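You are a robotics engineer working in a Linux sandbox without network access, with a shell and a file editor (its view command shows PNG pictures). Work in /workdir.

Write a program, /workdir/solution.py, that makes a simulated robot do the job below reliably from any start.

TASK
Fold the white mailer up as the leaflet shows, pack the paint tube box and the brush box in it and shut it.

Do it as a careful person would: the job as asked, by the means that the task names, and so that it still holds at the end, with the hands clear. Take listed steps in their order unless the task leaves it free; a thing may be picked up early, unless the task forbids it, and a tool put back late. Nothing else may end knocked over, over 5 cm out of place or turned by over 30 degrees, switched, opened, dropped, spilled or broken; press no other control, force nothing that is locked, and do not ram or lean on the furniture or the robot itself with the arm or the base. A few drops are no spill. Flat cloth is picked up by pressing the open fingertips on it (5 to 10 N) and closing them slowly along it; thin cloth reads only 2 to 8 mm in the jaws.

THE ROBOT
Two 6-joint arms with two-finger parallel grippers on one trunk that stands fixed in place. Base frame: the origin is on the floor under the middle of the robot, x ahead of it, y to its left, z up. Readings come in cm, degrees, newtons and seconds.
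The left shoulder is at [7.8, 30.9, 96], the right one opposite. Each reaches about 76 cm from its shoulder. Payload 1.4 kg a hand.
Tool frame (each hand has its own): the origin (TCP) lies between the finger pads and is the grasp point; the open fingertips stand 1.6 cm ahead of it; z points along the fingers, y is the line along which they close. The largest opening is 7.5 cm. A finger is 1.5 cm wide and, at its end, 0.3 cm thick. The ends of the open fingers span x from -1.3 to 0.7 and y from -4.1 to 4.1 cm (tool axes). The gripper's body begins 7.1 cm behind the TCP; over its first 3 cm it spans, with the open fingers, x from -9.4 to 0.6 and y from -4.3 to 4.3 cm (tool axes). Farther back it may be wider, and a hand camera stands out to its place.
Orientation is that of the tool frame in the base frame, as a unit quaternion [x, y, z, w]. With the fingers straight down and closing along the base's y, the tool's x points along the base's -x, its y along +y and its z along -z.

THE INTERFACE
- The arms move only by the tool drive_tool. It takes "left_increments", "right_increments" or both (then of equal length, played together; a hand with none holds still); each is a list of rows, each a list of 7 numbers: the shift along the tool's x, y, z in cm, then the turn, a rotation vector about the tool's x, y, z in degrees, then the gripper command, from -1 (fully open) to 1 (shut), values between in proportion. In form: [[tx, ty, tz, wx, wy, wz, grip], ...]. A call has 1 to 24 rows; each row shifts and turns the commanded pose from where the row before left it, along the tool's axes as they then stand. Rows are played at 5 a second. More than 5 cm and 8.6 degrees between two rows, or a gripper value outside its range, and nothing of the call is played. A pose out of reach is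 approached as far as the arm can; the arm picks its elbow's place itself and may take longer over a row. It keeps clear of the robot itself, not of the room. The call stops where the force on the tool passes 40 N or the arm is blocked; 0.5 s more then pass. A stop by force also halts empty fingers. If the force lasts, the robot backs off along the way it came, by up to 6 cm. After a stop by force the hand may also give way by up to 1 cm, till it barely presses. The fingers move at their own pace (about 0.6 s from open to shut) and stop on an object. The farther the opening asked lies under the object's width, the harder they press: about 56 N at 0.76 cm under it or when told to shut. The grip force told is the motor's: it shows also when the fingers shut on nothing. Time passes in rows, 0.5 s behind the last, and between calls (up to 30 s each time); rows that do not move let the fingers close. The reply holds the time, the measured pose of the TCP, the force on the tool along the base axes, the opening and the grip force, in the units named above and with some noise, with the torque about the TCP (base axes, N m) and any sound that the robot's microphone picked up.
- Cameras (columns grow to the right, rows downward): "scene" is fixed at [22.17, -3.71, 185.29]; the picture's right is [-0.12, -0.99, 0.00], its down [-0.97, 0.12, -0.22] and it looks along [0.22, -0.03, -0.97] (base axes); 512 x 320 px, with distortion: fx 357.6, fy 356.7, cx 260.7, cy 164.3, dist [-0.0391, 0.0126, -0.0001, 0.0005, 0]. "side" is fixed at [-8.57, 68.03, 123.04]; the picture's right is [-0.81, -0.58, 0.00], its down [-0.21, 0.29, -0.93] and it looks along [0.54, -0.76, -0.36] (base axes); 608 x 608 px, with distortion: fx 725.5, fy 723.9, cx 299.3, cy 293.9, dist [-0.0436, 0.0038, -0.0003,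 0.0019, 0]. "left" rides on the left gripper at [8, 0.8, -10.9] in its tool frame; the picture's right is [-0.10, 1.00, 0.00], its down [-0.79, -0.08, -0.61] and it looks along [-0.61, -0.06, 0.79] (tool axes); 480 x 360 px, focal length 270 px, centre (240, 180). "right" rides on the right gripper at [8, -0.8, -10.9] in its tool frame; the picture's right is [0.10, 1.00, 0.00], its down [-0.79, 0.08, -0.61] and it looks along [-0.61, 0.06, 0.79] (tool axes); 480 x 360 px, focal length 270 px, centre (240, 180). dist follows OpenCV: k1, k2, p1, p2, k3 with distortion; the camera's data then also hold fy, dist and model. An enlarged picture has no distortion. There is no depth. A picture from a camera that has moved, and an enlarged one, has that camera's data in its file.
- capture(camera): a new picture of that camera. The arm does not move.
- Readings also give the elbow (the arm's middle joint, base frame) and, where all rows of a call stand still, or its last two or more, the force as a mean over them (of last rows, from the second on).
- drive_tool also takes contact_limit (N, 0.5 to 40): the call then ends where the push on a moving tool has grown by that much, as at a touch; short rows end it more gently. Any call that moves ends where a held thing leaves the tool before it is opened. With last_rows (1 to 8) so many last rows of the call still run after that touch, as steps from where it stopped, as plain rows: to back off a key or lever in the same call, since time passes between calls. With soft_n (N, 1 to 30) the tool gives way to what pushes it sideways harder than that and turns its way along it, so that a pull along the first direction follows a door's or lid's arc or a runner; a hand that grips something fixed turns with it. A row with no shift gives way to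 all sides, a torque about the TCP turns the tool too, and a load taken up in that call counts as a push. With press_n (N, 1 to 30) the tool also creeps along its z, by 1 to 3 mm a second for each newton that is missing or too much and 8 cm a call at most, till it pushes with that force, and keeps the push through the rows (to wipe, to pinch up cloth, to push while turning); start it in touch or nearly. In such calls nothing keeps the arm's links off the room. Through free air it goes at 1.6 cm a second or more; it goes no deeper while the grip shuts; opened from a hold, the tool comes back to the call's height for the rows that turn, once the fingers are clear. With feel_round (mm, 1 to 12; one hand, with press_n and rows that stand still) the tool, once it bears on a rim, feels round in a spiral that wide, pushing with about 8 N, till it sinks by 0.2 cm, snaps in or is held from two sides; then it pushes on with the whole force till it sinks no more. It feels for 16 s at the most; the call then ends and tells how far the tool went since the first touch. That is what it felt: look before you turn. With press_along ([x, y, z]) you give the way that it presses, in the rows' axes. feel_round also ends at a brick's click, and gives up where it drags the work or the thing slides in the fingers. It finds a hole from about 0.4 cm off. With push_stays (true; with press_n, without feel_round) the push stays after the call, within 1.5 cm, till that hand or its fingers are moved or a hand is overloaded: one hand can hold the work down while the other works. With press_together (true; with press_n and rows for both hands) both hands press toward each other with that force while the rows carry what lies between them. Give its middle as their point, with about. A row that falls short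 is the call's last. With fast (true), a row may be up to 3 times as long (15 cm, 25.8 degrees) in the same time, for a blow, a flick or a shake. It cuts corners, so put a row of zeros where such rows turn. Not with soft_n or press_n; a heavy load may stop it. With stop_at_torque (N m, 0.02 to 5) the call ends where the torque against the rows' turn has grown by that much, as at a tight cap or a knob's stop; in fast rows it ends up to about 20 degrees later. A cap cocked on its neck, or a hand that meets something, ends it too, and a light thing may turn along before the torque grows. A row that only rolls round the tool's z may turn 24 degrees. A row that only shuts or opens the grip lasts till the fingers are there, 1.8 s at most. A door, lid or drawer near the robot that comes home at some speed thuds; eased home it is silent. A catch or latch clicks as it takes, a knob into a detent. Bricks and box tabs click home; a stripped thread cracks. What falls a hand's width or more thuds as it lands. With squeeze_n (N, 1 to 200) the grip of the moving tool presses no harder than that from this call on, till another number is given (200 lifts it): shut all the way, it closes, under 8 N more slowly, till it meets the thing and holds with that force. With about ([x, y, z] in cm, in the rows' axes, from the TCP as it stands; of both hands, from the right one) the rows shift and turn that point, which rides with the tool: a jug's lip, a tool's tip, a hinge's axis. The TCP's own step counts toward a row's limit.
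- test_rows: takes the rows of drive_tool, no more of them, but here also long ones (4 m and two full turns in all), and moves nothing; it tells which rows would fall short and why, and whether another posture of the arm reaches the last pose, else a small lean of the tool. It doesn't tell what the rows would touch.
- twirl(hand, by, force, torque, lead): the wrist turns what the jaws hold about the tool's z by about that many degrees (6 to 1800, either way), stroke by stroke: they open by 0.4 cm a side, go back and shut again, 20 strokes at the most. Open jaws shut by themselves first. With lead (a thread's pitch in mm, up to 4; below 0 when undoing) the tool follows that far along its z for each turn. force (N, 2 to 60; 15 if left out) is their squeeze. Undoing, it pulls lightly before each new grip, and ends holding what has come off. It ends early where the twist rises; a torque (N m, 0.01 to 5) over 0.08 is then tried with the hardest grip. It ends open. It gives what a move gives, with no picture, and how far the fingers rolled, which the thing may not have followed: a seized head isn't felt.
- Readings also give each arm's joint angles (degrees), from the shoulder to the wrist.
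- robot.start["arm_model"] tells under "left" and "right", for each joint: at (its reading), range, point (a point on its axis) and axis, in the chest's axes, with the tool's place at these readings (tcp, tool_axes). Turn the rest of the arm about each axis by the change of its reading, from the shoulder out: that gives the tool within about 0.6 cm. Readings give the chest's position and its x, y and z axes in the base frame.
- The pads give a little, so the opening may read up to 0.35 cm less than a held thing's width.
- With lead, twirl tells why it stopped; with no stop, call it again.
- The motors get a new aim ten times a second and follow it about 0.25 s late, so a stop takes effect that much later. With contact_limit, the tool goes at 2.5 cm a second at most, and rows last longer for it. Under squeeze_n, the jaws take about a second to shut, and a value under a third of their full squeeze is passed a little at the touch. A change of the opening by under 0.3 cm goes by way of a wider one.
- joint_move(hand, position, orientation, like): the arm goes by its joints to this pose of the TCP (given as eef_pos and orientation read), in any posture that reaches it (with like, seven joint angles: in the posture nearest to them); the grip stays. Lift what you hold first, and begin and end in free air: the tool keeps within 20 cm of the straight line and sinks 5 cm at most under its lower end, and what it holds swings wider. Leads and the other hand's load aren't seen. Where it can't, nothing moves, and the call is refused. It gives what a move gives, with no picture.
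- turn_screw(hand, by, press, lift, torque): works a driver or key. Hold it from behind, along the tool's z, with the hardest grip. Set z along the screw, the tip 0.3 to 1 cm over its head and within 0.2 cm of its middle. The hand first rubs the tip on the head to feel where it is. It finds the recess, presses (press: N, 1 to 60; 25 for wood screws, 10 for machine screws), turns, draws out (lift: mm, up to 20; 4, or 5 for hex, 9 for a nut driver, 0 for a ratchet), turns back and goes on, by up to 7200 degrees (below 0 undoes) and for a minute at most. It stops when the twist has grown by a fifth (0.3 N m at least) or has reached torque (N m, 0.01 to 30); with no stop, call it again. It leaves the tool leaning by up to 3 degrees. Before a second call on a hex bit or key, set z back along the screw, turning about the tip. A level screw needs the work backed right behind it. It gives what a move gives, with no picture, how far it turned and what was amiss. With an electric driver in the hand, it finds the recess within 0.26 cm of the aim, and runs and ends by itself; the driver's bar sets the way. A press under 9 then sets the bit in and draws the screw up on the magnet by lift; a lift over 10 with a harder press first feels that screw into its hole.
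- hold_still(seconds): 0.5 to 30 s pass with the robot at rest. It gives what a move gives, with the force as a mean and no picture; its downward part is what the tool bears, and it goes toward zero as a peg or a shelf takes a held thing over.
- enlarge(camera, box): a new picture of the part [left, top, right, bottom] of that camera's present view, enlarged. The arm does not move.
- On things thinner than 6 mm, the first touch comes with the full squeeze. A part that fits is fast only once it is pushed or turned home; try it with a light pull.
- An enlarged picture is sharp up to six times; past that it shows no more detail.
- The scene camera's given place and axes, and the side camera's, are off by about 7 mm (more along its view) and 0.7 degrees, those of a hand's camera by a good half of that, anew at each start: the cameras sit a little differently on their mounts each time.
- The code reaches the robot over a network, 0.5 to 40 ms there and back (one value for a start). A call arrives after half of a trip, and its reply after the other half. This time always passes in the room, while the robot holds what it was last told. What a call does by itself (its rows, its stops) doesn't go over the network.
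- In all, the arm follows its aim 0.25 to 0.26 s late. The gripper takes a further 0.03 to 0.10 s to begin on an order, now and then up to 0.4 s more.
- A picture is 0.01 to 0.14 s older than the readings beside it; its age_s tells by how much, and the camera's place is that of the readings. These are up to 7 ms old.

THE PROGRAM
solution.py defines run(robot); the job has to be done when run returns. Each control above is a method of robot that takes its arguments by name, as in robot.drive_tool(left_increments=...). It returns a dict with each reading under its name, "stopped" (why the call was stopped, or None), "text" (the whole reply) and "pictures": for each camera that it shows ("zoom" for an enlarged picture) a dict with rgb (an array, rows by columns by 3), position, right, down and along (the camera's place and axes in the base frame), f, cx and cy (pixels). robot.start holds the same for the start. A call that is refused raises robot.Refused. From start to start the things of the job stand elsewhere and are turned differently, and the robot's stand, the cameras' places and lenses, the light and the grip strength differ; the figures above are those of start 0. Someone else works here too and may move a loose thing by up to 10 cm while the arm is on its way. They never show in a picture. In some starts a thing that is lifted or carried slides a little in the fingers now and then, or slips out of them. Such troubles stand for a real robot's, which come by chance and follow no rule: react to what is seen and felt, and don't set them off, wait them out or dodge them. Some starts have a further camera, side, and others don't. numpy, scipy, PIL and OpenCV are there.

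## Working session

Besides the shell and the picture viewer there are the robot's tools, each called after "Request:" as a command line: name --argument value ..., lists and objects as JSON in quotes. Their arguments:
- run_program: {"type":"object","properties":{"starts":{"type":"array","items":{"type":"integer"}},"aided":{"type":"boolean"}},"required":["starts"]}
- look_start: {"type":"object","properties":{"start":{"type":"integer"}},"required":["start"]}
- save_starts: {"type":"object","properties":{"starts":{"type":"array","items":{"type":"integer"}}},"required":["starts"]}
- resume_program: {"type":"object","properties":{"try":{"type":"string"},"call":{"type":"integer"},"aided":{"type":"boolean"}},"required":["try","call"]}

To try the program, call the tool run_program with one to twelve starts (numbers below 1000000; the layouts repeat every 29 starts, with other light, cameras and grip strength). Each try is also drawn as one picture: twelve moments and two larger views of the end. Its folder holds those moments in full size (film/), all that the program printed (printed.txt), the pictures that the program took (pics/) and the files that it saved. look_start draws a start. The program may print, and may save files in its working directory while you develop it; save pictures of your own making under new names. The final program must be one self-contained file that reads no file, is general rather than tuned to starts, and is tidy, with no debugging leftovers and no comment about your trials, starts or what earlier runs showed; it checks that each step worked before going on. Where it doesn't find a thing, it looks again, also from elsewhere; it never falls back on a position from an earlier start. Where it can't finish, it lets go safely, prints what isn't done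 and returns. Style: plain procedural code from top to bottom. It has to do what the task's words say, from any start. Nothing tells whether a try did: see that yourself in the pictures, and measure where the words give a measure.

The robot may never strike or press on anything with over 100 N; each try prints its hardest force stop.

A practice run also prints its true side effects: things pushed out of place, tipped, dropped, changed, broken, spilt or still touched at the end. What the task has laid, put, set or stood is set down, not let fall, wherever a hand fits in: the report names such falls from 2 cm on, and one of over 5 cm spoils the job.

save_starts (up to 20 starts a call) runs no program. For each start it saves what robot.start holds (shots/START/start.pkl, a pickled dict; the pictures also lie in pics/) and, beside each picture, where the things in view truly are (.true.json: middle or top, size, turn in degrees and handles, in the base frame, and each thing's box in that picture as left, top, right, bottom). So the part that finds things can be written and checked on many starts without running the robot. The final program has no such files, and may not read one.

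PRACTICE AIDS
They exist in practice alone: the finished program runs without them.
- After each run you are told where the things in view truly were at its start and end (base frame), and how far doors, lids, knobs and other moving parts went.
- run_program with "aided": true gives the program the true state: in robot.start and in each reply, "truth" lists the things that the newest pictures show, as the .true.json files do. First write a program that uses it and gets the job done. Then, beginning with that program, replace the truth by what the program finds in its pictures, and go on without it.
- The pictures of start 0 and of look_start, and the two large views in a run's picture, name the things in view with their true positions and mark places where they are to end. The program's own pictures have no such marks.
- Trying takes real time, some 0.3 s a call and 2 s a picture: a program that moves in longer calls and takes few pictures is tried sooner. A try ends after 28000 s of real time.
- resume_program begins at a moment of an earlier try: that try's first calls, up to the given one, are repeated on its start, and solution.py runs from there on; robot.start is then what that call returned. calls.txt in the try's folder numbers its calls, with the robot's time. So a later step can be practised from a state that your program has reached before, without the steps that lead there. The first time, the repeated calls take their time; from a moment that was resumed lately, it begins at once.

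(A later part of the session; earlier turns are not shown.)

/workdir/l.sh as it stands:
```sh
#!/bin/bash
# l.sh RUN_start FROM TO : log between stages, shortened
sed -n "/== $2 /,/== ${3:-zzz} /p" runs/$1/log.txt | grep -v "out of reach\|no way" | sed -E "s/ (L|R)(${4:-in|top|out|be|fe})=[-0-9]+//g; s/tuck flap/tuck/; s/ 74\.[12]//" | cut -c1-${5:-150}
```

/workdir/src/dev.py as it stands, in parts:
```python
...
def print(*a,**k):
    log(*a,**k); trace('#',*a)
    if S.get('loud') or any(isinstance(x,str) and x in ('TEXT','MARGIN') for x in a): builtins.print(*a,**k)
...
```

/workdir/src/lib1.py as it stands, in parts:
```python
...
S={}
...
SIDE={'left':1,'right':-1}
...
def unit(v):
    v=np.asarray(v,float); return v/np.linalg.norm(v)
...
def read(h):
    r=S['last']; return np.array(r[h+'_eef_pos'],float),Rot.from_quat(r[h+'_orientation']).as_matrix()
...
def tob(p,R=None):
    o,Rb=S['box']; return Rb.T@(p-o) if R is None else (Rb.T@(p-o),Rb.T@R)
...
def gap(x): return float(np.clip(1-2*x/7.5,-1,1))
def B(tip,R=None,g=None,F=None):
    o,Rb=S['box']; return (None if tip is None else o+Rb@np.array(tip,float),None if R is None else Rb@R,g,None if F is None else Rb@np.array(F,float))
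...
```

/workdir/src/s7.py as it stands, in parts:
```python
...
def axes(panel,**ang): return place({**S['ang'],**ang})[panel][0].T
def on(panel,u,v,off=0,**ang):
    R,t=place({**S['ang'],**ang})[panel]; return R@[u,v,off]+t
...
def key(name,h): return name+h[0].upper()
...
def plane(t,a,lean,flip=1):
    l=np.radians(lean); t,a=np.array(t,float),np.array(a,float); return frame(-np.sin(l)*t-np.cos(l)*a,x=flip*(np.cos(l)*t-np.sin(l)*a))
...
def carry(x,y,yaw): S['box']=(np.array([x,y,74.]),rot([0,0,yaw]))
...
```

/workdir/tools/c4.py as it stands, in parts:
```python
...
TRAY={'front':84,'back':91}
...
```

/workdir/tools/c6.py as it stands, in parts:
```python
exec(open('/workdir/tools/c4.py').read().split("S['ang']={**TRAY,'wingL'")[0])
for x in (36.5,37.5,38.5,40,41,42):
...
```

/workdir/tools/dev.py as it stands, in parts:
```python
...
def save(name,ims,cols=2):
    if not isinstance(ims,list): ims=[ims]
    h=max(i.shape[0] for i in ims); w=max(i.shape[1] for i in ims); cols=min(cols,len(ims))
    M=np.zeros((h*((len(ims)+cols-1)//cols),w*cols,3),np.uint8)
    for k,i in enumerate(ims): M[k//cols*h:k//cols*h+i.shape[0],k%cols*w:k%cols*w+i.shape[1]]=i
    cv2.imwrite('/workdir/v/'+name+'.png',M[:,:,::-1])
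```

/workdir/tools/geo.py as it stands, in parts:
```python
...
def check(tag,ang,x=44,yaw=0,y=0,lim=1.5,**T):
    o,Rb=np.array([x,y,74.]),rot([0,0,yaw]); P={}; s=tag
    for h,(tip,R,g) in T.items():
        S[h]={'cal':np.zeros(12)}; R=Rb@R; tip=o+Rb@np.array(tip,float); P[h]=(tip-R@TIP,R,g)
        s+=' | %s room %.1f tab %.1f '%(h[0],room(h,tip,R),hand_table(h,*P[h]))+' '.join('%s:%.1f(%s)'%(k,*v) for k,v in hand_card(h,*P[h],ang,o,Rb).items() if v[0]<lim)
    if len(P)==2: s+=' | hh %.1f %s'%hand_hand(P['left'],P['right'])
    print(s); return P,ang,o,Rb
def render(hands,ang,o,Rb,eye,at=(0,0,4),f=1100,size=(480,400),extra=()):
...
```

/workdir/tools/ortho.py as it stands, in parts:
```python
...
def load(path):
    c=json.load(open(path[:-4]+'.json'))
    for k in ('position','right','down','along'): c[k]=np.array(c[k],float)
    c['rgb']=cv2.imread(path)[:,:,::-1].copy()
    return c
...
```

```bash
cd /workdir; ./l.sh 055_start0 pack | head -70; echo; ./l.sh 055_start15 pack | head -30
```

```text
== pack at call 228, t=346
233 lid @37.7 2.2 y2 t0
236 top l tip [ 4.9  1.1 11.7] err [-0.2  0.1 -0.4] F [1 0 9] g 0.23
239 held back=87 front=85 @37.4 2.1 y3 t0
243 bent back=87 Rwing=20 @37.0 2.4 y1 t0
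247 wingR back=87 Rwing=8 @37.0 2.4 y1 t0
TEXT WING MISSED
250 held back=87 Rwing=8 @37.0 2.4 y1 t0
254 bent back=87 Rwing=103 @37.0 2.4 y1 t0
258 wingR back=87 Rwing=53 @37.0 2.4 y1 t0
264 lid back=87 Rwing=53 @37.0 2.4 y1 t0
267 top r tip [ 5.1 -1.1 11.8] err [-0.  -0.1 -0.2] F [ 2  0 12] g 0.23
270 held back=87 front=84 Rwing=53 @36.6 2.4 y1 t0
274 bent back=87 Lwing=22 Rwing=53 @36.4 2.2 y3 t0
278 wingL back=87 Lwing=7 Rwing=53 @36.3 2.2 y3 t0
TEXT WING MISSED
281 held back=87 Lwing=7 Rwing=53 @36.3 2.2 y3 t0
285 bent back=87 Lwing=108 Rwing=53 @36.3 2.2 y3 t0
289 wingL back=87 Lwing=56 Rwing=53 @36.3 2.2 y3 t0
== wings at call 292, t=399
296 rim back=87 front=84 Lwing=56 Rwing=53 @41.3 7.7 y-7 t0
297 rim l tip [-1.4  8.4  4.6] err [-0.4  0.1 -0.3] F [ 0  1 11] g 1.15
298 tuck r tip [ 5.7 -2.1 15.5] err [ 0.2 -0.1 -0.2] F [2 0 0] g 0.17
299 bent r tip [ 7.6 -2.1 12.9] err [ 0.  -0.1  0.4] F [0 0 7] g 0.17
300 bent back=82 front=84 Lwing=56 lid=-22 Rwing=53 tuck=106 @41.4 7.7 y-7 t0
305 bent back=88 front=84 Lwing=54 Rwing=53 tuck=54 @41.1 7.4 y-7 t0
== tuck at call 307, t=421
311 wings Lwing=54 Rwing=53 @41.1 7.2 y-7 t0
313 squeezed l tip [ 2.3  6.1 11.3] err [-0.7 -1.3  0.2] F [0 2 0] g 0.0
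313 squeezed r tip [ 2.3 -6.  11.9] err [-0.6  1.5  0.9] F [-1 -1 -1] g 0.0
315 squeezed Lwing=116 Rwing=105 tuck=54 @41.9 7.7 y-9 t0
316 entered l tip [-2.5  6.1  6.6] err [-1.5 -1.3 -0.2] F [0 1 0] g 0.0
316 entered r tip [-1.9 -5.7  7.9] err [-0.8  1.7  1.1] F [0 1 1] g 0.0
318 entered front=84 Lwing=62 Rwing=57 @41.5 10.1 y-11 t0
323 in Lwing=62 Rwing=57 @41.5 10.1 y-11 t0
TEXT WINGS OUT
327 wings Lwing=62 Rwing=57 @41.5 10.1 y-11 t0
329 squeezed l tip [-1.9  5.7  7.8] err [-1.1 -1.8  0.2] F [0 1 0] g 0.0
329 squeezed r tip [-1.1 -5.1  9.7] err [-0.3  2.3  2.2] F [-1 -1  0] g 0.0
331 squeezed Lwing=62 Rwing=57 tuck=54 @41.5 10.1 y-11 t0
332 entered l tip [-2.8  5.7  6.4] err [-1.8 -1.7 -0.4] F [0 0 1] g 0.0
332 entered r tip [-1.6 -5.6  8.1] err [-0.6  1.9  1.3] F [0 0 1] g 0.0
334 entered Lwing=62 Rwing=57 @41.5 10.1 y-11 t0
339 in Lwing=62 Rwing=57 @41.5 10.1 y-11 t0
TEXT WINGS OUT
343 wings Lwing=62 Rwing=57 @41.5 10.1 y-11 t0
345 squeezed l tip [-1.9  5.7  7.8] err [-1.1 -1.8  0.3] F [ 2  0 -1] g 0.0
345 squeezed r tip [-1.1 -5.1  9.7] err [-0.3  2.4  2.2] F [-1  0 -1] g 0.0
347 squeezed Lwing=62 Rwing=57 tuck=54 @41.5 10.1 y-11 t0
348 entered l tip [-2.7  5.8  6.5] err [-1.7 -1.7 -0.3] F [1 0 0] g 0.0
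348 entered r tip [-1.6 -5.5  8.2] err [-0.6  1.9  1.4] F [0 0 1] g 0.0
350 entered Lwing=62 Rwing=57 @41.5 10.1 y-11 t0
355 in Lwing=62 Rwing=57 @41.5 10.1 y-11 t0
TEXT WINGS OUT

== pack at call 252, t=370
257 lid @41.4 0.0 y0 t0
260 top l tip [ 4.2  1.1 12.1] err [-0.1  0.1  0.1] F [-1  2 11] g 0.23
263 held back=90 front=83 @41.4 0.0 y0 t0
267 bent back=90 Rwing=24 @41.3 0.1 y-1 t0
271 wingR back=90 Rwing=19 @41.2 0.1 y-1 t0
TEXT WING MISSED
274 held back=90 Rwing=19 @41.2 0.1 y-1 t0
277 bent back=90 Rwing=105 @41.2 0.1 y-1 t0
281 wingR back=90 Rwing=52 @41.2 0.1 y-1 t0
288 lid Rwing=52 @41.3 0.1 y-2 t0
291 top r tip [ 4.2 -1.2 11.8] err [-0.2 -0.2 -0.3] F [-1 -4 11] g 0.21
294 held back=90 front=83 Rwing=52 @41.1 0.2 y-3 t0
298 bent back=91 Lwing=7 Rwing=52 @40.8 0.0 y0 t0
302 wingL back=91 Lwing=4 Rwing=52 @40.8 0.1 y0 t0
TEXT WING MISSED
305 held back=91 Lwing=4 Rwing=52 @40.8 0.1 y0 t0
309 bent back=91 Lwing=22 Rwing=52 @40.7 0.1 y0 t0
313 wingL back=91 Lwing=8 Rwing=52 @40.7 0.1 y0 t0
TEXT WING MISSED
316 held back=91 Lwing=8 Rwing=52 @40.7 0.1 y0 t0
320 bent back=91 Lwing=28 Rwing=52 @40.7 0.1 y0 t0
324 wingL back=91 Lwing=20 Rwing=52 @40.6 0.1 y0 t0
TEXT WING MISSED
```

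```bash
cd /workdir && grep -v "^#" runs/055_start0/trace.txt | awk '$1>=236 && $1<=258' | cut -c1-170; ls runs/055_start0/pics | tail -130 | head -60 | tr '\n' ' '; sed -n '236,258p' runs/055_start0/calls.txt | cut -c1-80
```

```text
236 l [ 4.9  1.1 11.7] e[-0.2  0.1 -0.4] F[1 0 9] g0.23 r [  5.  -17.1  14.1] e[ 0.  -0.1  0.1] F[-1  1  1] g0.00
240 l [ 5.2  1.1 11.7] e[-0.2  0.1 -0.4] F[ 2 -1  9] g0.23 r [ 6.7 -9.5 10.2] e[-0.  -0.   0.4] F[ 0 -1  1] g0.00
241 l [ 4.9  1.2 11.7] e[-0.4  0.2 -0.4] F[ 0  2 10] g0.24 r [ 4.6 -7.6 10.5] e[ 1.7 -0.5  0.4] F[ 3 -5 -1] g0.00
242 l [ 4.9  1.2 11.7] e[-0.5  0.2 -0.4] F[0 1 9] g0.24 r [ 4.5 -7.5 10.4] e[ 1.5 -0.4  0.4] F[ 3 -5  0] g0.00
244 l [ 4.9  1.2 11.7] e[-0.5  0.2 -0.4] F[2 0 9] g0.24 r [  4.2 -14.2  12.2] e[-0.  -0.   0.1] F[-1  1  0] g0.00
251 l [ 5.2  1.1 11.7] e[-0.5  0.2 -0.4] F[1 0 9] g0.24 r [ 6.9 -9.5  9.9] e[ 0.1 -0.   0.1] F[ 0 -1  0] g0.00
252 l [ 5.2  1.1 11.7] e[-0.5  0.2 -0.4] F[ 1  2 10] g0.24 r [ 3.7 -7.1 10.3] e[ 0.7 -0.   0.2] F[ 3 -5 -1] g0.00
253 l [ 5.2  1.1 11.7] e[-0.5  0.2 -0.4] F[0 0 9] g0.24 r [ 3.7 -7.1 10.3] e[ 0.7 -0.   0.2] F[-2 -4 -1] g0.00
255 l [ 5.2  1.1 11.7] e[-0.5  0.2 -0.4] F[ 1  0 10] g0.23 r [  4.1 -14.3  12.1] e[-0.1 -0.1 -0. ] F[0 0 0] g0.00
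282_zoom.json 282_zoom.png 286_right.json 286_right.png 288_left.json 288_left.png 289_right.json 289_right.png 290_zoom.json 290_zoom.png 294_left.json 294_left.png 295_right.json 295_right.png 296_zoom.json 296_zoom.png 301_left.json 301_left.png 302_right.json 302_right.png 303_zoom.json 303_zoom.png 307_left.json 307_left.png 309_left.json 309_left.png 310_right.json 310_right.png 311_zoom.json 311_zoom.png 312_left.json 312_left.png 313_right.json 313_right.png 314_zoom.json 314_zoom.png 318_left.json 318_left.png 320_left.json 320_left.png 321_right.json 321_right.png 322_zoom.json 322_zoom.png 328_left.json 328_left.png 329_right.json 329_right.png 330_zoom.json 330_zoom.png 334_left.json 334_left.png 337_left.json 337_left.png 338_right.json 338_right.png 339_zoom.json 339_zoom.png 343_left.json 343_left.png 236 352.7 s drive_tool
237 352.8 s capture
238 352.8 s capture
239 352.9 s enlarge
240 354.5 s drive_tool
241 357.1 s drive_tool
242 358.0 s drive_tool
243 358.0 s capture
244 360.0 s drive_tool
245 360.0 s capture
246 360.1 s capture
247 360.1 s enlarge
248 360.2 s capture
249 360.2 s capture
250 360.3 s enlarge
251 361.7 s drive_tool
252 364.3 s drive_tool
253 365.3 s drive_tool
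254 365.3 s capture
255 367.3 s drive_tool
256 367.3 s capture
257 367.3 s capture
258 367.4 s enlarge
```

```bash
cd /workdir && for r in 054_start0 054_start2 054_start7 055_start15 055_start11 055_start4; do echo $r; grep -B2 "^# [0-9]* bent.*wing" runs/$r/trace.txt | grep -v "^--" | sed -E 's/ (L|R)(in|top|out|be|fe)=[-0-9]+//g' | awk '/^#/{print; next} {n++; if(n%2==0) print}' | cut -c1-150 | head -12; done; sed -n '/^def bend/,/^def wings/p' src/s6.py | head -6
```

```text
054_start0
255 l [ 5.2  1.  11.6] e[-0.4  0.  -0.4] F[-1  2  8] g0.20 r [ 4.6 -7.7 10.5] e[ 1.9 -0.5  0.3] F[ 5 -5  2] g0.01
# 256 bent back=84 Rwing=24 @38.1 0.5 74.1 y-3 t0
266 l [ 5.7  0.9 11.6] e[-0.5 -0.  -0.4] F[0 1 9] g0.20 r [ 3.  -7.2 10.3] e[0.3 0.1 0.1] F[ 0 -2  0] g0.01
# 267 bent back=84 Rwing=98 @38.0 0.5 74.1 y-3 t0
286 l [ 3.3  7.3 10.2] e[0.6 0.  0. ] F[0 2 0] g0.02 r [ 5.6 -1.1 11.8] e[-0.2 -0.1 -0.2] F[ 2 -1 11] g0.20
# 287 bent back=84 Lwing=96 Rwing=50 @37.6 0.6 74.1 y-2 t0
# 302 bent r tip [ 6.5 -0.4 13.5] err [-0.8  0.6  0.7] F [-4 -4  8] g 0.62
# 303 bent back=79 front=80 Lwing=49 lid=17 Rwing=50 tuck flap=74 @43.5 12.4 74.3 y-5 t1
304 l [-0.6  8.3  3. ] e[ 0.4  0.4 -0.1] F[-1  0  3] g1.00 r [ 4.1 -2.3 14.7] e[ 0.7 -1.3 -0.2] F[ 1 -2  1] g0.32
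# 308 bent back=79 front=80 Lwing=49 lid=10 Rwing=50 tuck flap=38 @41.9 9.7 75.5 y-10 t9
054_start2
275 l [ 4.4  0.8 11.7] e[-0.7 -0.2 -0.4] F[ 0  2 12] g0.25 r [ 3.8 -8.  10.5] e[ 1.7 -0.7  0.5] F[ 4 -7  0] g0.00
# 276 bent back=88 Rwing=21 @40.0 0.8 74.1 y-2 t0
286 l [ 4.7  0.8 11.7] e[-0.8 -0.3 -0.4] F[ 0  2 12] g0.25 r [ 4.4 -7.8 10.5] e[ 2.3 -0.5  0.4] F[ 4 -6  0] g0.00
# 287 bent back=88 Rwing=28 @39.9 0.8 74.1 y-2 t0
297 l [ 4.7  0.7 11.7] e[-0.9 -0.3 -0.3] F[ 0  2 11] g0.25 r [ 4.5 -7.7 10.7] e[ 2.4 -0.4  0.7] F[ 4 -5  2] g0.00
# 298 bent back=88 Rwing=27 @39.9 0.8 74.1 y-2 t0
054_start7
265 l [ 5.4  1.1 11.8] e[-0.1  0.  -0.2] F[ 1  2 14] g0.20 r [ 3.3 -7.3 10.3] e[ 0.7 -0.   0.2] F[ 1 -3  1] g0.00
# 266 bent back=85 Rwing=95 @38.9 -0.8 74.1 y0 t0
285 l [ 3.2  7.3 10.3] e[0.7 0.1 0.2] F[1 3 0] g0.01 r [ 5.2 -0.9 11.8] e[-0.1  0.1 -0.2] F[ 2  0 10] g0.21
# 286 bent back=85 Lwing=101 Rwing=48 @38.7 -0.8 74.1 y1 t0
# 301 bent r tip [ 6.1  0.  14.3] err [-0.9  1.   1.4] F [-5 -8 14] g 0.75
# 302 bent back=79 front=80 Lwing=52 lid=12 Rwing=48 tuck flap=69 @44.1 12.4 74.8 y-6 t6
303 l [-0.4  9.2  3. ] e[ 0.6  1.3 -0.1] F[0 3 6] g1.00 r [ 3.8 -1.7 14.9] e[ 0.7 -0.7  0.1] F[ 0 -1  0] g0.21
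# 307 bent back=79 front=80 Lwing=52 lid=10 Rwing=48 tuck flap=34 @42.4 10.0 75.4 y-10 t8
055_start15
266 l [ 4.1  1.1 12.1] e[-0.2  0.1  0.1] F[-2  2 14] g0.23 r [ 4.1 -7.3 10.6] e[ 1.8 -0.3  0.7] F[ 1 -3  1] g0.00
# 267 bent back=90 Rwing=24 @41.3 0.1 74.1 y-1 t0
276 l [ 4.3  1.1 12.1] e[-0.2  0.1  0.1] F[-1  2 10] g0.23 r [ 2.5 -6.9 10.1] e[0.2 0.1 0.2] F[ 1 -4 -1] g0.00
# 277 bent back=90 Rwing=105 @41.2 0.1 74.2 y-1 t0
297 l [ 4.   7.  10.8] e[ 1.6 -0.1  0.8] F[4 5 1] g0.00 r [ 4.1 -1.2 11.8] e[-0.5 -0.2 -0.3] F[-1 -2 12] g0.21
# 298 bent back=91 Lwing=7 Rwing=52 @40.8 0.0 74.1 y0 t0
308 l [ 4.2  7.5 10.5] e[1.9 0.5 0.6] F[3 6 1] g0.00 r [ 4.3 -1.3 11.8] e[-0.6 -0.1 -0.3] F[-2 -4 11] g0.21
# 309 bent back=91 Lwing=22 Rwing=52 @40.7 0.1 74.1 y0 t0
319 l [ 4.3  7.3 10.6] e[2.  0.2 0.7] F[4 6 0] g0.00 r [ 4.3 -1.2 11.8] e[-0.6 -0.1 -0.3] F[-1 -3 13] g0.21
# 320 bent back=91 Lwing=28 Rwing=52 @40.7 0.1 74.1 y0 t0
055_start11
258 l [ 4.9  0.8 11.9] e[-0.3 -0.2 -0.1] F[ 0  2 15] g0.25 r [ 4.8 -6.9 10.8] e[1.7 0.1 0.8] F[ 4 -3  1] g0.00
# 259 bent back=86 Rwing=7 @38.3 -2.3 74.1 y-10 t0
269 l [ 5.1  0.9 11.9] e[-0.5 -0.2 -0.1] F[ 0  3 14] g0.25 r [ 5.1 -7.2 10.8] e[ 2.1 -0.2  0.7] F[ 5 -7  1] g0.00
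# 270 bent back=86 Rwing=10 @38.2 -2.3 74.1 y-10 t0
280 l [ 5.1  0.9 11.9] e[-0.5 -0.2 -0.1] F[-1  3 13] g0.25 r [ 5.1 -7.2 10.8] e[ 2.1 -0.1  0.7] F[ 4 -6  2] g0.00
# 281 bent back=86 Rwing=10 @38.1 -2.2 74.1 y-11 t0
055_start4
259 l [ 5.5  1.  11.7] e[-0.3  0.  -0.3] F[-2  4 11] g0.22 r [ 5.  -7.5 10.4] e[ 1.5 -0.4  0.3] F[ 6 -6  0] g0.00
# 260 bent back=84 Rwing=16 @37.7 0.6 74.1 y-3 t0
270 l [ 5.9  1.1 11.7] e[-0.3 -0.1 -0.3] F[ 0  2 10] g0.22 r [ 4.3 -7.3 10.4] e[ 0.7 -0.3  0.3] F[ 2 -4  0] g0.00
# 271 bent back=84 Rwing=97 @37.6 0.5 74.1 y-3 t0
290 l [ 5.1  7.7 10.1] e[ 1.5  0.6 -0. ] F[3 6 1] g0.01 r [ 5.6 -1.1 11.6] e[-0.3 -0.2 -0.3] F[-1 -3 10] g0.24
# 291 bent back=84 Lwing=22 Rwing=49 @37.1 0.5 74.1 y-1 t0
301 l [ 3.8  6.9 10.3] e[ 0.3 -0.2  0.2] F[ 1  2 -1] g0.01 r [ 5.8 -1.1 11.6] e[-0.3 -0.1 -0.3] F[ 0 -2  9] g0.24
# 302 bent back=84 Lwing=110 Rwing=49 @37.0 0.5 74.2 y-1 t0
# 316 bent r tip [ 8.1 -2.3 12.4] err [-0.  -0.3  0.1] F [ 0 -1  6] g 0.21
# 317 bent back=80 front=81 Lwing=58 lid=-27 Rwing=49 tuck flap=109 @41.8 7.7 74.1 y-6 t0
318 l [-1.4  8.3  4.8] e[-0.4  0.  -0.1] F[ 0  2 10] g1.12 r [ 3.5 -2.6 14.9] e[ 0.4 -0.6  0. ] F[-1 -1  0] g0.21
# 322 bent back=81 front=81 Lwing=58 Rwing=49 tuck flap=56 @41.5 7.7 74.1 y-8 t0
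def bend(h,o,t,n,a,r=2.6):
    R=plane(t,a,65); t=np.array(t,float)
    def P(b,f=0,back=0): b=np.radians(b); m=np.cos(b)*n-np.sin(b)*t; return B(o+r*(np.cos(b)*t+np.sin(b)*n)-.35*m-back*R[:,2],R,1,f*m)
    go(**{h:[P(-35,0,6),P(-35)]},turn=8); go(**{h:[P(b,.04*b) for b in (0,25,50,75,98)]},n=2); servo(h,a,.3,1,2); look('bent',h)
    go(**{h:[P(60),P(30),P(30,0,5)]},n=2)
def wings():
```

```bash
cd /workdir && ./l.sh 055_start7 wings tuck; ./l.sh 055_start7 tuck | head -8; ./l.sh 055_start4 wings | head -16; ./l.sh 055_start2 wings | head -16; ./l.sh 055_start11 side2 pack
```

```text
== wings at call 295, t=408
299 rim back=88 front=84 Lwing=60 Rwing=51 @41.7 8.0 y-8 t0
300 rim l tip [-1.2  8.3  4.7] err [-0.2  0.  -0.2] F [-1  3 10] g 1.15
301 tuck r tip [ 5.2 -2.  15.8] err [0.1 0.  0.1] F [-1 -1  1] g 0.19
302 bent r tip [ 7.4 -2.2 12.4] err [ 0.  -0.2 -0.1] F [ 1 -2  6] g 0.19
303 bent back=84 front=84 Lwing=60 lid=-30 Rwing=51 tuck=113 @41.8 7.9 y-8 t0
308 bent back=84 front=84 Lwing=60 Rwing=51 tuck=58 @41.6 7.9 y-9 t0
== tuck at call 310, t=430
== tuck at call 310, t=430
314 wings Lwing=60 Rwing=51 tuck=58 @41.6 8.0 y-10 t0
316 squeezed l tip [ 2.9  6.1 11.3] err [-0.7 -1.4  0.2] F [-1  2 -1] g 0.0
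316 squeezed r tip [ 3.2 -6.3 11.7] err [-0.4  1.1  0.6] F [ 0 -3 -1] g 0.0
318 squeezed Lwing=119 Rwing=116 tuck=58 @41.6 7.8 y-10 t0
319 entered l tip [-2.6  5.6  6.7] err [-1.5 -1.9 -0.1] F [0 0 0] g 0.0
319 entered r tip [-1.7 -5.7  7.9] err [-0.7  1.8  1.1] F [0 0 0] g 0.0
321 entered Lwing=64 Rwing=61 @41.0 8.9 y-10 t0
== wings at call 309, t=432
313 rim back=84 front=81 Lwing=58 Rwing=49 @41.6 7.7 y-7 t0
314 rim l tip [-1.4  8.4  4.8] err [-0.4  0.1 -0.1] F [ 0  2 12] g 1.13
315 tuck r tip [ 6.  -2.3 15.7] err [-0.2 -0.3  0.1] F [ 0 -1  1] g 0.21
316 bent r tip [ 8.1 -2.3 12.4] err [-0.  -0.3  0.1] F [ 0 -1  6] g 0.21
317 bent back=80 front=81 Lwing=58 lid=-27 Rwing=49 tuck=109 @41.8 7.7 y-6 t0
322 bent back=81 front=81 Lwing=58 Rwing=49 tuck=56 @41.5 7.7 y-8 t0
== tuck at call 324, t=454
328 wings Lwing=58 Rwing=49 tuck=56 @41.5 7.4 y-8 t0
330 squeezed l tip [ 3.8  6.2 11.5] err [-0.5 -1.3  0.3] F [1 3 0] g 0.01
330 squeezed r tip [ 3.6 -6.5 11.6] err [-0.7  0.9  0.5] F [ 0 -3  0] g 0.0
332 squeezed Lwing=120 Rwing=111 tuck=56 @41.1 7.9 y-11 t0
333 entered l tip [-2.6  5.7  6.8] err [-1.6 -1.7 -0. ] F [0 1 0] g 0.01
333 entered r tip [-1.8 -5.7  7.9] err [-0.8  1.8  1.1] F [1 1 2] g 0.0
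335 entered front=81 Lwing=64 Rwing=56 @40.4 10.8 y-12 t0
340 in Lwing=64 Rwing=56 @40.4 10.8 y-12 t0
== wings at call 324, t=426
328 rim back=89 front=84 Lwing=56 Rwing=54 @42.4 7.6 y-8 t0
329 rim l tip [-1.6  8.4  4.6] err [-0.6  0.1 -0.2] F [-1  1 10] g 1.12
330 tuck r tip [ 4.4 -2.2 15.9] err [-0.2 -0.2  0.1] F [-1 -2 -1] g 0.2
331 bent r tip [ 6.8 -2.4 12.6] err [-0.2 -0.4  0. ] F [0 0 6] g 0.21
332 bent back=81 front=84 Lwing=56 lid=-22 Rwing=54 tuck=111 @42.5 7.6 y-7 t0
337 bent back=87 front=84 Lwing=56 Rwing=54 tuck=56 @42.3 7.5 y-9 t0
== tuck at call 339, t=447
343 wings Lwing=56 Rwing=54 @42.2 7.3 y-8 t0
345 squeezed l tip [ 2.2  5.7 11.5] err [-0.9 -1.7  0.4] F [1 0 1] g 0.0
345 squeezed r tip [ 2.4 -5.7 12.6] err [-0.6  1.8  1.6] F [ 0 -1  0] g 0.01
347 squeezed Lwing=74 Rwing=55 tuck=56 @43.4 4.8 y-7 t0
348 entered l tip [-2.7  5.6  6.7] err [-1.7 -1.8 -0.1] F [-1  0  1] g 0.0
348 entered r tip [-2.  -5.9  8. ] err [-1.   1.6  1.2] F [1 1 0] g 0.01
350 entered front=84 Lwing=56 Rwing=54 @43.5 4.7 y-7 t0
355 in Lwing=56 Rwing=54 @43.5 4.7 y-7 t0
== side2 at call 212, t=327
220 tray @38.5 -2.5 y-8 t0
picked [1.14, 0.12]
230 carriedl back=86 front=88 @38.5 -2.5 y-8 t0
232 set l tip [1.  0.2 1.3] err [-0.4  0.2  0.2] F [-1  2  3] g 1.14
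238 carriedr back=86 front=88 @38.5 -2.5 y-8 t0
240 set r tip [-1.6 -0.5  1.7] err [-0.4 -0.5 -0.4] F [ 1 -1  1] g 0.12
245 packed @38.5 -2.5 y-8 t0
[('paint tube box', array([ 20.6, -30.9,   0.6]), 0), ('brush box', array([1.1, 0.3, 1.8]), 90)]
== pack at call 245, t=368
```

```bash
cd /workdir && ./l.sh 055_start11 start scoop | head; python3 - <<'E'
import pickle,glob
for f in sorted(glob.glob('runs/055_start11/d*.pkl')):
    D=pickle.load(open(f,'rb')); t=[(x['centre'],x['tilt'],x['yaw']) for x in D['truth'] if x['name'].startswith('paint')]
    if t: print(f[-22:],t)
E
grep -v "^#" runs/055_start11/trace.txt | awk '$1>=220 && $1<=228' | cut -c1-170; grep -i -n "moved\|someone\|slid" runs/055_start11/printed.txt | head; cat tools/c4.py | head -20
```

```text
== start at call 11, t=9
picked [1.14, 1.16]
parked (array([53.9, 46.1]), 0.0)
parked (array([ 54.6, -36. ]), 1.0)
== park at call 23, t=28
scoop side 1 {'left': -3, 'right': -3}
27 flat  @40.1 12.0 y-22 t0
30 down l tip [ 1.6 17.9  0.3] err [-0.1  0.1  0.1] F [0 1 2] g 3.05
30 down r tip [  1.6 -18.    0.3] err [ 0.  -0.2  0. ] F [-1  0  1] g 2.94
31 in l tip [ 1.6 17.2  0.4] err [-0.  -0.1  0.2] F [1 3 1] g 3.09
start11/d003_start.pkl [([55.3, -7.1, 76.0], 90, -143.0)]
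start11/d011_calib.pkl [([55.3, -7.1, 76.0], 90, -143.0)]
t11/d013_item_park.pkl [([55.3, -7.1, 76.0], 90, -143.0)]
t11/d014_item_park.pkl [([55.3, -7.1, 76.0], 90, -143.0)]
1/d022_item_parked.pkl [([54.6, -36.0, 74.6], 0, -179.0)]
1/d023_item_parked.pkl [([54.6, -36.0, 74.6], 0, -179.0)]
_start11/d027_flat.pkl [([54.6, -36.0, 74.6], 0, -179.0)]
_start11/d038_held.pkl [([54.6, -36.0, 74.6], 0, -179.0)]
_start11/d046_down.pkl [([54.6, -36.0, 74.6], 0, -179.0)]
_start11/d054_free.pkl [([54.6, -36.0, 74.6], 0, -179.0)]
art11/d061_gripped.pkl [([54.6, -36.0, 74.6], 0, -179.0)]
tart11/d078_regrip.pkl [([54.6, -36.0, 74.6], 0, -179.0)]
art11/d089_creased.pkl [([54.6, -36.0, 74.6], 0, -179.0)]
start11/d103_front.pkl [([54.6, -36.0, 74.6], 0, -179.0)]
start11/d115_fearR.pkl [([54.6, -36.0, 74.6], 0, -179.0)]
start11/d126_bearR.pkl [([54.6, -36.0, 74.6], 0, -179.0)]
start11/d133_under.pkl [([54.6, -36.0, 74.6], 0, -179.0)]
art11/d153_swapped.pkl [([54.6, -36.0, 74.6], 0, -179.0)]
rt11/d158_station2.pkl [([54.6, -36.0, 74.6], 0, -179.0)]
start11/d173_fearL.pkl [([54.6, -36.0, 74.6], 0, -179.0)]
start11/d187_fearL.pkl [([54.6, -36.0, 74.6], 0, -179.0)]
start11/d198_bearL.pkl [([54.6, -36.0, 74.6], 0, -179.0)]
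start11/d205_under.pkl [([54.6, -36.0, 74.6], 0, -179.0)]
_start11/d220_tray.pkl [([54.6, -36.0, 74.6], 0, -179.0)]
t11/d222_item_pack.pkl [([54.6, -36.0, 74.6], 0, -179.0)]
t11/d223_item_pack.pkl [([54.6, -36.0, 74.6], 0, -179.0)]
rt11/d230_carriedl.pkl [([54.6, -36.0, 74.6], 0, -179.0)]
rt11/d238_carriedr.pkl [([54.6, -36.0, 74.6], 0, -179.0)]
tart11/d245_packed.pkl [([54.6, -36.0, 74.6], 0, -179.0)]
5_start11/d249_lid.pkl [([54.6, -36.0, 74.6], 0, -179.0)]
_start11/d255_held.pkl [([54.6, -36.0, 74.6], 0, -179.0)]
start11/d263_wingR.pkl [([54.6, -36.0, 74.6], 0, -179.0)]
_start11/d266_held.pkl [([54.6, -36.0, 74.6], 0, -179.0)]
start11/d274_wingR.pkl [([54.6, -36.0, 74.6], 0, -179.0)]
_start11/d277_held.pkl [([54.6, -36.0, 74.6], 0, -179.0)]
start11/d285_wingR.pkl [([54.6, -36.0, 74.6], 0, -179.0)]
221 l [ 8.6 50.5  8.2] e[0.2 0.2 0.4] F[-2 -1  0] g5.05 r [ 20.7 -30.9   9.1] e[0.1 0.  0.3] F[-3  0  0] g5.02
224 l [ 8.6 50.1  1. ] e[ 0.1 -0.2  0.2] F[ 0 -1  0] g4.02 r [ 20.8 -31.    2. ] e[ 0.2 -0.1  0.2] F[0 0 2] g4.03
225 l [ 8.5 50.3  0.9] e[0.  0.  0.1] F[-1 -1  0] g1.24 r [ 20.6 -31.    1.8] e[-0.  -0.1 -0. ] F[-1  0  1] g1.23
226 l [ 8.3 50.1  9.7] e[-0.2 -0.2 -0.1] F[-1 -1 -1] g1.14 r [ 20.8 -30.7  10.8] e[ 0.2  0.2 -0. ] F[ 0 -1 -1] g0.12
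227 l [0.6 0.1 7.9] e[-0.3  0.1 -0.2] F[-2  0  0] g1.14 r [ 20.8 -30.7  10.9] e[0.2 0.2 0.1] F[0 0 0] g0.12
exec(open('/workdir/tools/geo.py').read()); exec(open('/workdir/src/s6.py').read().replace('STAGES=','#'))
TRAY={'front':84,'back':91}
for n in 'LR': TRAY.update({'fear'+n:90,'bear'+n:90,'outer'+n:90,'top'+n:82,'inner'+n:98})
carry(41,0,0); ims=[]
def ck(tag,ang,eye=None,**T):
    S['ang']={**TRAY,**ang}; o,Rb=S['box']
    r=check(tag,S['ang'],o[0],0,o[1],1.0,**{h:(*tob(t[0],t[1]),max(.3,(1-t[2])*3.75)) for h,t in T.items()})
    if eye: ims.append(render(*r,eye))
S['ang']={**TRAY,'wingL':52,'wingR':52,'tuck':54,'lid':3}
ck('rim',S['ang'],left=rim(L_,2.4,.2),right=tuck_grip(R_,3,0,2))
ck('w0',S['ang'],**wing_tips(3,52,0,0,.8))
for l in (3,30,55):
    S['ang'].update(wingL=100,wingR=100,lid=l); ck('w%d'%l,S['ang'],(-50,-25,25) if l==55 else None,**wing_tips(l,100))
S['ang'].update(wingL=89,wingR=89); hinge=on('back',9.3,0); stop=astride(L_,hinge+[.4,0,-.9],-18,0,Z3,45)
for l,t in ((48,54),(50,85),(50,113),(67,113),(75,113)):
    S['ang'].update(lid=l,tuck=t); ck('p%d,%d'%(l,t),S['ang'],(-12,60,12) if t==113 and l!=67 else None,left=stop,right=astride(R_,on('tuck',20.5,0,-.15),38,3.4))
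for l,t,b,g in ((77,100,24,3.8),(80,97,10,4.8),(91,90,10,4.8),(91,90,12,3)):
    S['ang'].update(lid=l,tuck=t); ck('q%d,%d'%(l,t),S['ang'],(-40,35,25) if g==3 else None,left=stop,right=astride(R_,on('lid',15.2,0,-.15)-g*np.array([np.cos(np.radians(b)),0,np.sin(np.radians(b))]),b,g))
save('a',ims)
```

```bash
cd /workdir && grep -v "^#" runs/055_start11/trace.txt | awk '$1>=12 && $1<=22' | cut -c1-170; echo;  grep -v "^#" runs/055_start0/trace.txt | awk '$1>=12 && $1<=22' | cut -c1-170; sed -n 12,23p runs/055_start11/calls.txt
```

```text
12 l [12.5 24.2  8.1] e[-0.2 -0.3  0.3] F[-3 -2  0] g5.00 r [ 21.2 -12.1   9. ] e[-0.  -0.1  0.2] F[-2 -3  0] g5.02
15 l [12.5 24.6  1.1] e[-0.1  0.   0.3] F[-1  0  0] g3.97 r [ 21.1 -12.    2.1] e[-0.1 -0.   0.3] F[1 1 0] g3.98
16 l [12.6 24.2  1. ] e[-0.  -0.3  0.2] F[-2 -2  0] g1.15 r [ 21.5 -12.1   2.1] e[ 0.3 -0.   0.3] F[1 2 0] g1.16
17 l [12.3 24.6  2.4] e[-0.3  0.  -0.4] F[ 2  1 -2] g1.14 r [ 20.7 -12.4   3.1] e[-0.6 -0.4 -0.7] F[ 0  0 -2] g1.16
18 l [-0.2 36.8  1.2] e[-0.4  0.1  0.1] F[0 1 1] g1.14 r [ 31.  -39.3   3.4] e[0.2 0.  1.3] F[-1  0  8] g1.27
19 l [ 0.2 36.7  1.1] e[ 0.  -0.   0.3] F[-1  1  0] g1.14 r [ 31.  -39.    3.4] e[0.1 0.3 1.6] F[-1  0  8] g1.27
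20 l [ 0.1 36.7  1. ] e[-0.1 -0.   0.2] F[0 0 1] g4.02 r [ 30.7 -39.5   1.8] e[-0.2 -0.2  0. ] F[-1  1  0] g3.95
21 l [ 0.2 36.6  8.8] e[ 0.  -0.2  0. ] F[ 0  0 -1] g4.02 r [ 31.  -39.3  10.1] e[ 0.1 -0.1  0.3] F[2 0 0] g3.95

12 l [15.1 16.6  7.9] e[-0.2  0.   0.1] F[-4  0  0] g4.97 r [ 15.2 -20.2   9.1] e[ 0.  -0.   0.3] F[-1  0  0] g4.99
15 l [15.3 16.7  1. ] e[0.1 0.1 0.2] F[1 0 0] g3.98 r [ 15.2 -20.1   1.9] e[0.1 0.1 0.1] F[0 0 0] g4.00
16 l [15.4 16.4  0.7] e[ 0.2 -0.1 -0.1] F[-2  0  2] g1.14 r [ 14.8 -20.1   1.7] e[-0.3  0.  -0.1] F[-1  1  2] g1.18
17 l [14.8 16.7  2.2] e[-0.4  0.2 -0.6] F[ 2  0 -1] g1.13 r [ 14.8 -20.3   3.4] e[-0.4 -0.2 -0.4] F[ 0  0 -1] g1.17
18 l [12.1 40.3  1.3] e[-0.1  0.2  0.2] F[-2 -1  0] g1.13 r [ 13.6 -31.    2.4] e[ 0.2 -0.1  0.3] F[1 1 0] g1.17
19 l [12.1 40.1  0.9] e[-0.1 -0.   0.1] F[0 0 0] g1.13 r [ 13.7 -30.9   1.9] e[ 0.2 -0.   0.1] F[0 0 0] g1.17
20 l [12.1 40.3  0.9] e[-0.1  0.2  0.1] F[-1 -1  0] g4.03 r [ 13.3 -30.8   1.7] e[-0.1  0.  -0.1] F[0 0 0] g4.04
21 l [12.1 39.9  8.7] e[-0.1 -0.2 -0.1] F[0 0 0] g4.03 r [ 13.3 -30.8   9.8] e[-0.1  0.   0. ] F[0 0 0] g4.04
12 15.9 s drive_tool
13 15.9 s capture
14 15.9 s capture
15 17.7 s drive_tool
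16 19.4 s drive_tool
17 20.2 s drive_tool
18 23.6 s drive_tool
19 24.8 s drive_tool
20 25.9 s drive_tool
21 27.6 s drive_tool
22 27.6 s capture
23 27.7 s capture
```

```bash
cd /workdir && cat > tools/c7.py <<'E'
exec(open('/workdir/tools/c4.py').read().split("S['ang']={**TRAY,'wingL'")[0].replace('s6.py','s7.py'))
def ck(tag,ang,eye=None,**T):
    S['ang']={**TRAY,**ang}; o,Rb=S['box']
    r=check(tag,S['ang'],o[0],YAW,o[1],.9,**{h:(*tob(t[0],t[1]),max(.3,(1-t[2])*3.75)) for h,t in T.items()})
    if eye: ims.append(render(*r,eye,at=(0,0,9),f=900))
def corner(lid,a,lam,flip,lead,out=0):
    T={}
    for h,s in SIDE.items():
        along,_,n=axes('lid',lid=lid-lead); t=np.array([0,s,0]); name=key('wing',h)
        p=on(name,15,9.5*s,-.15,**{'lid':lid,name:a}); q=on('lid',15,5.6*s,-.15,lid=lid)
        y=unit(.6*t+.8*n); R=plane(.8*t-.6*n,along,lam,flip); g=(p-q)@y
        T[h]=B(p-g/2*y+out*t-.3*R[:,2],R,gap(g))
    return T
YAW=-8; carry(42,8,YAW)
for lam,flip in ((45,-1),(35,-1),(55,1),(65,1)):
    print(lam,flip)
    for l,a,lead in ((5,54,-20),(15,97,-15),(50,97,15)):
        ang={**TRAY,'back':86,'wingL':a,'wingR':a,'tuck':54,'lid':l}; S['ang']=ang
        ck('l%d'%l,ang,(-40,30,35) if l==50 and lam in(45,55) else None,**corner(l,a,lam,flip,lead))
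save('a',ims)
E
python3 tools/c7.py
```

```text
45 -1
l5 | l room 2.3 tab 11.3 lid:0.3(f-1_0) tuck:0.9(f-1_0) wingL:-0.1(f+1_0) | r room 13.2 tab 11.3 lid:0.3(f+1_0) tuck:0.9(f+1_0) wingR:-0.1(f-1_0) | hh 8.4 f-1_0/f+1_0
l15 | l room 7.4 tab 11.0 lid:-0.1(f-1_0) tuck:0.1(f-1_0) wingL:-0.1(f+1_0) | r room 12.1 tab 11.0 lid:-0.1(f+1_0) tuck:0.1(f+1_0) wingR:-0.1(f-1_0) | hh 6.7 f-1_0/f+1_0
l50 | l room 12.9 tab 8.3 lid:-0.1(f-1_0) wingL:-0.1(f+1_0) | r room 11.5 tab 8.3 lid:-0.1(f+1_0) wingR:-0.1(f-1_0) | hh 6.7 f-1_0/f+1_0
35 -1
l5 | l room 7.2 tab 11.9 lid:0.2(f-1_0) tuck:0.6(f-1_0) wingL:-0.1(f+1_0) | r room 11.8 tab 11.9 lid:0.2(f+1_0) tuck:0.6(f+1_0) wingR:-0.1(f-1_0) | hh 8.3 f-1_0/f+1_0
l15 | l room 11.6 tab 11.6 lid:-0.1(f-1_0) tuck:-0.1(f-1_0) wingL:-0.1(f+1_0) | r room 10.8 tab 11.6 lid:-0.1(f+1_0) tuck:-0.1(f+1_0) wingR:-0.1(f-1_0) | hh 6.6 f-1_0/f+1_0
l50 | l room 17.0 tab 8.8 lid:-0.1(f-1_0) wingL:-0.1(f+1_0) | r room 10.1 tab 8.8 lid:-0.1(f+1_0) wingR:-0.1(f-1_0) | hh 6.6 f-1_0/f+1_0
55 1
l5 | l room -8.7 tab 12.0 lid:0.1(f+1_0) tuck:0.2(f+1_0) wingL:-0.1(f-1_0) | r room 7.4 tab 12.0 lid:0.1(f-1_0) tuck:0.2(f-1_0) wingR:-0.1(f+1_0) | hh 8.2 f+1_3/f-1_3
l15 | l room -7.9 tab 11.6 lid:-0.1(f+1_0) tuck:-0.1(f+1_0) wingL:-0.0(f-1_0) | r room 8.7 tab 11.6 lid:-0.1(f-1_0) tuck:-0.1(f-1_0) wingR:-0.0(f+1_0) | hh 6.6 f+1_3/f-1_3
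l50 | l room -7.9 tab 8.8 lid:-0.1(f+1_0) wingL:-0.1(f-1_0) | r room 9.5 tab 8.8 lid:-0.1(f-1_0) wingR:-0.1(f+1_0) | hh 6.6 f+1_3/f-1_3
65 1
l5 | l room -12.2 tab 11.0 lid:0.3(f+1_0) tuck:0.6(f+1_0) wingL:-0.1(f-1_0) | r room 5.1 tab 11.0 lid:0.3(f-1_0) tuck:0.6(f-1_0) wingR:-0.1(f+1_0) | hh 9.6 f+1_0/f-1_0
l15 | l room -11.6 tab 11.2 lid:-0.1(f+1_0) tuck:-0.1(f+1_0) wingL:0.1(f-1_0) | r room 6.7 tab 11.2 lid:-0.1(f-1_0) tuck:-0.1(f-1_0) wingR:0.1(f+1_0) | hh 7.8 f+1_0/f-1_0
l50 | l room -11.7 tab 8.5 lid:-0.1(f+1_0) wingL:0.0(f-1_0) | r room 7.7 tab 8.5 lid:-0.1(f-1_0) wingR:0.0(f+1_0) | hh 7.8 f+1_0/f-1_0
```

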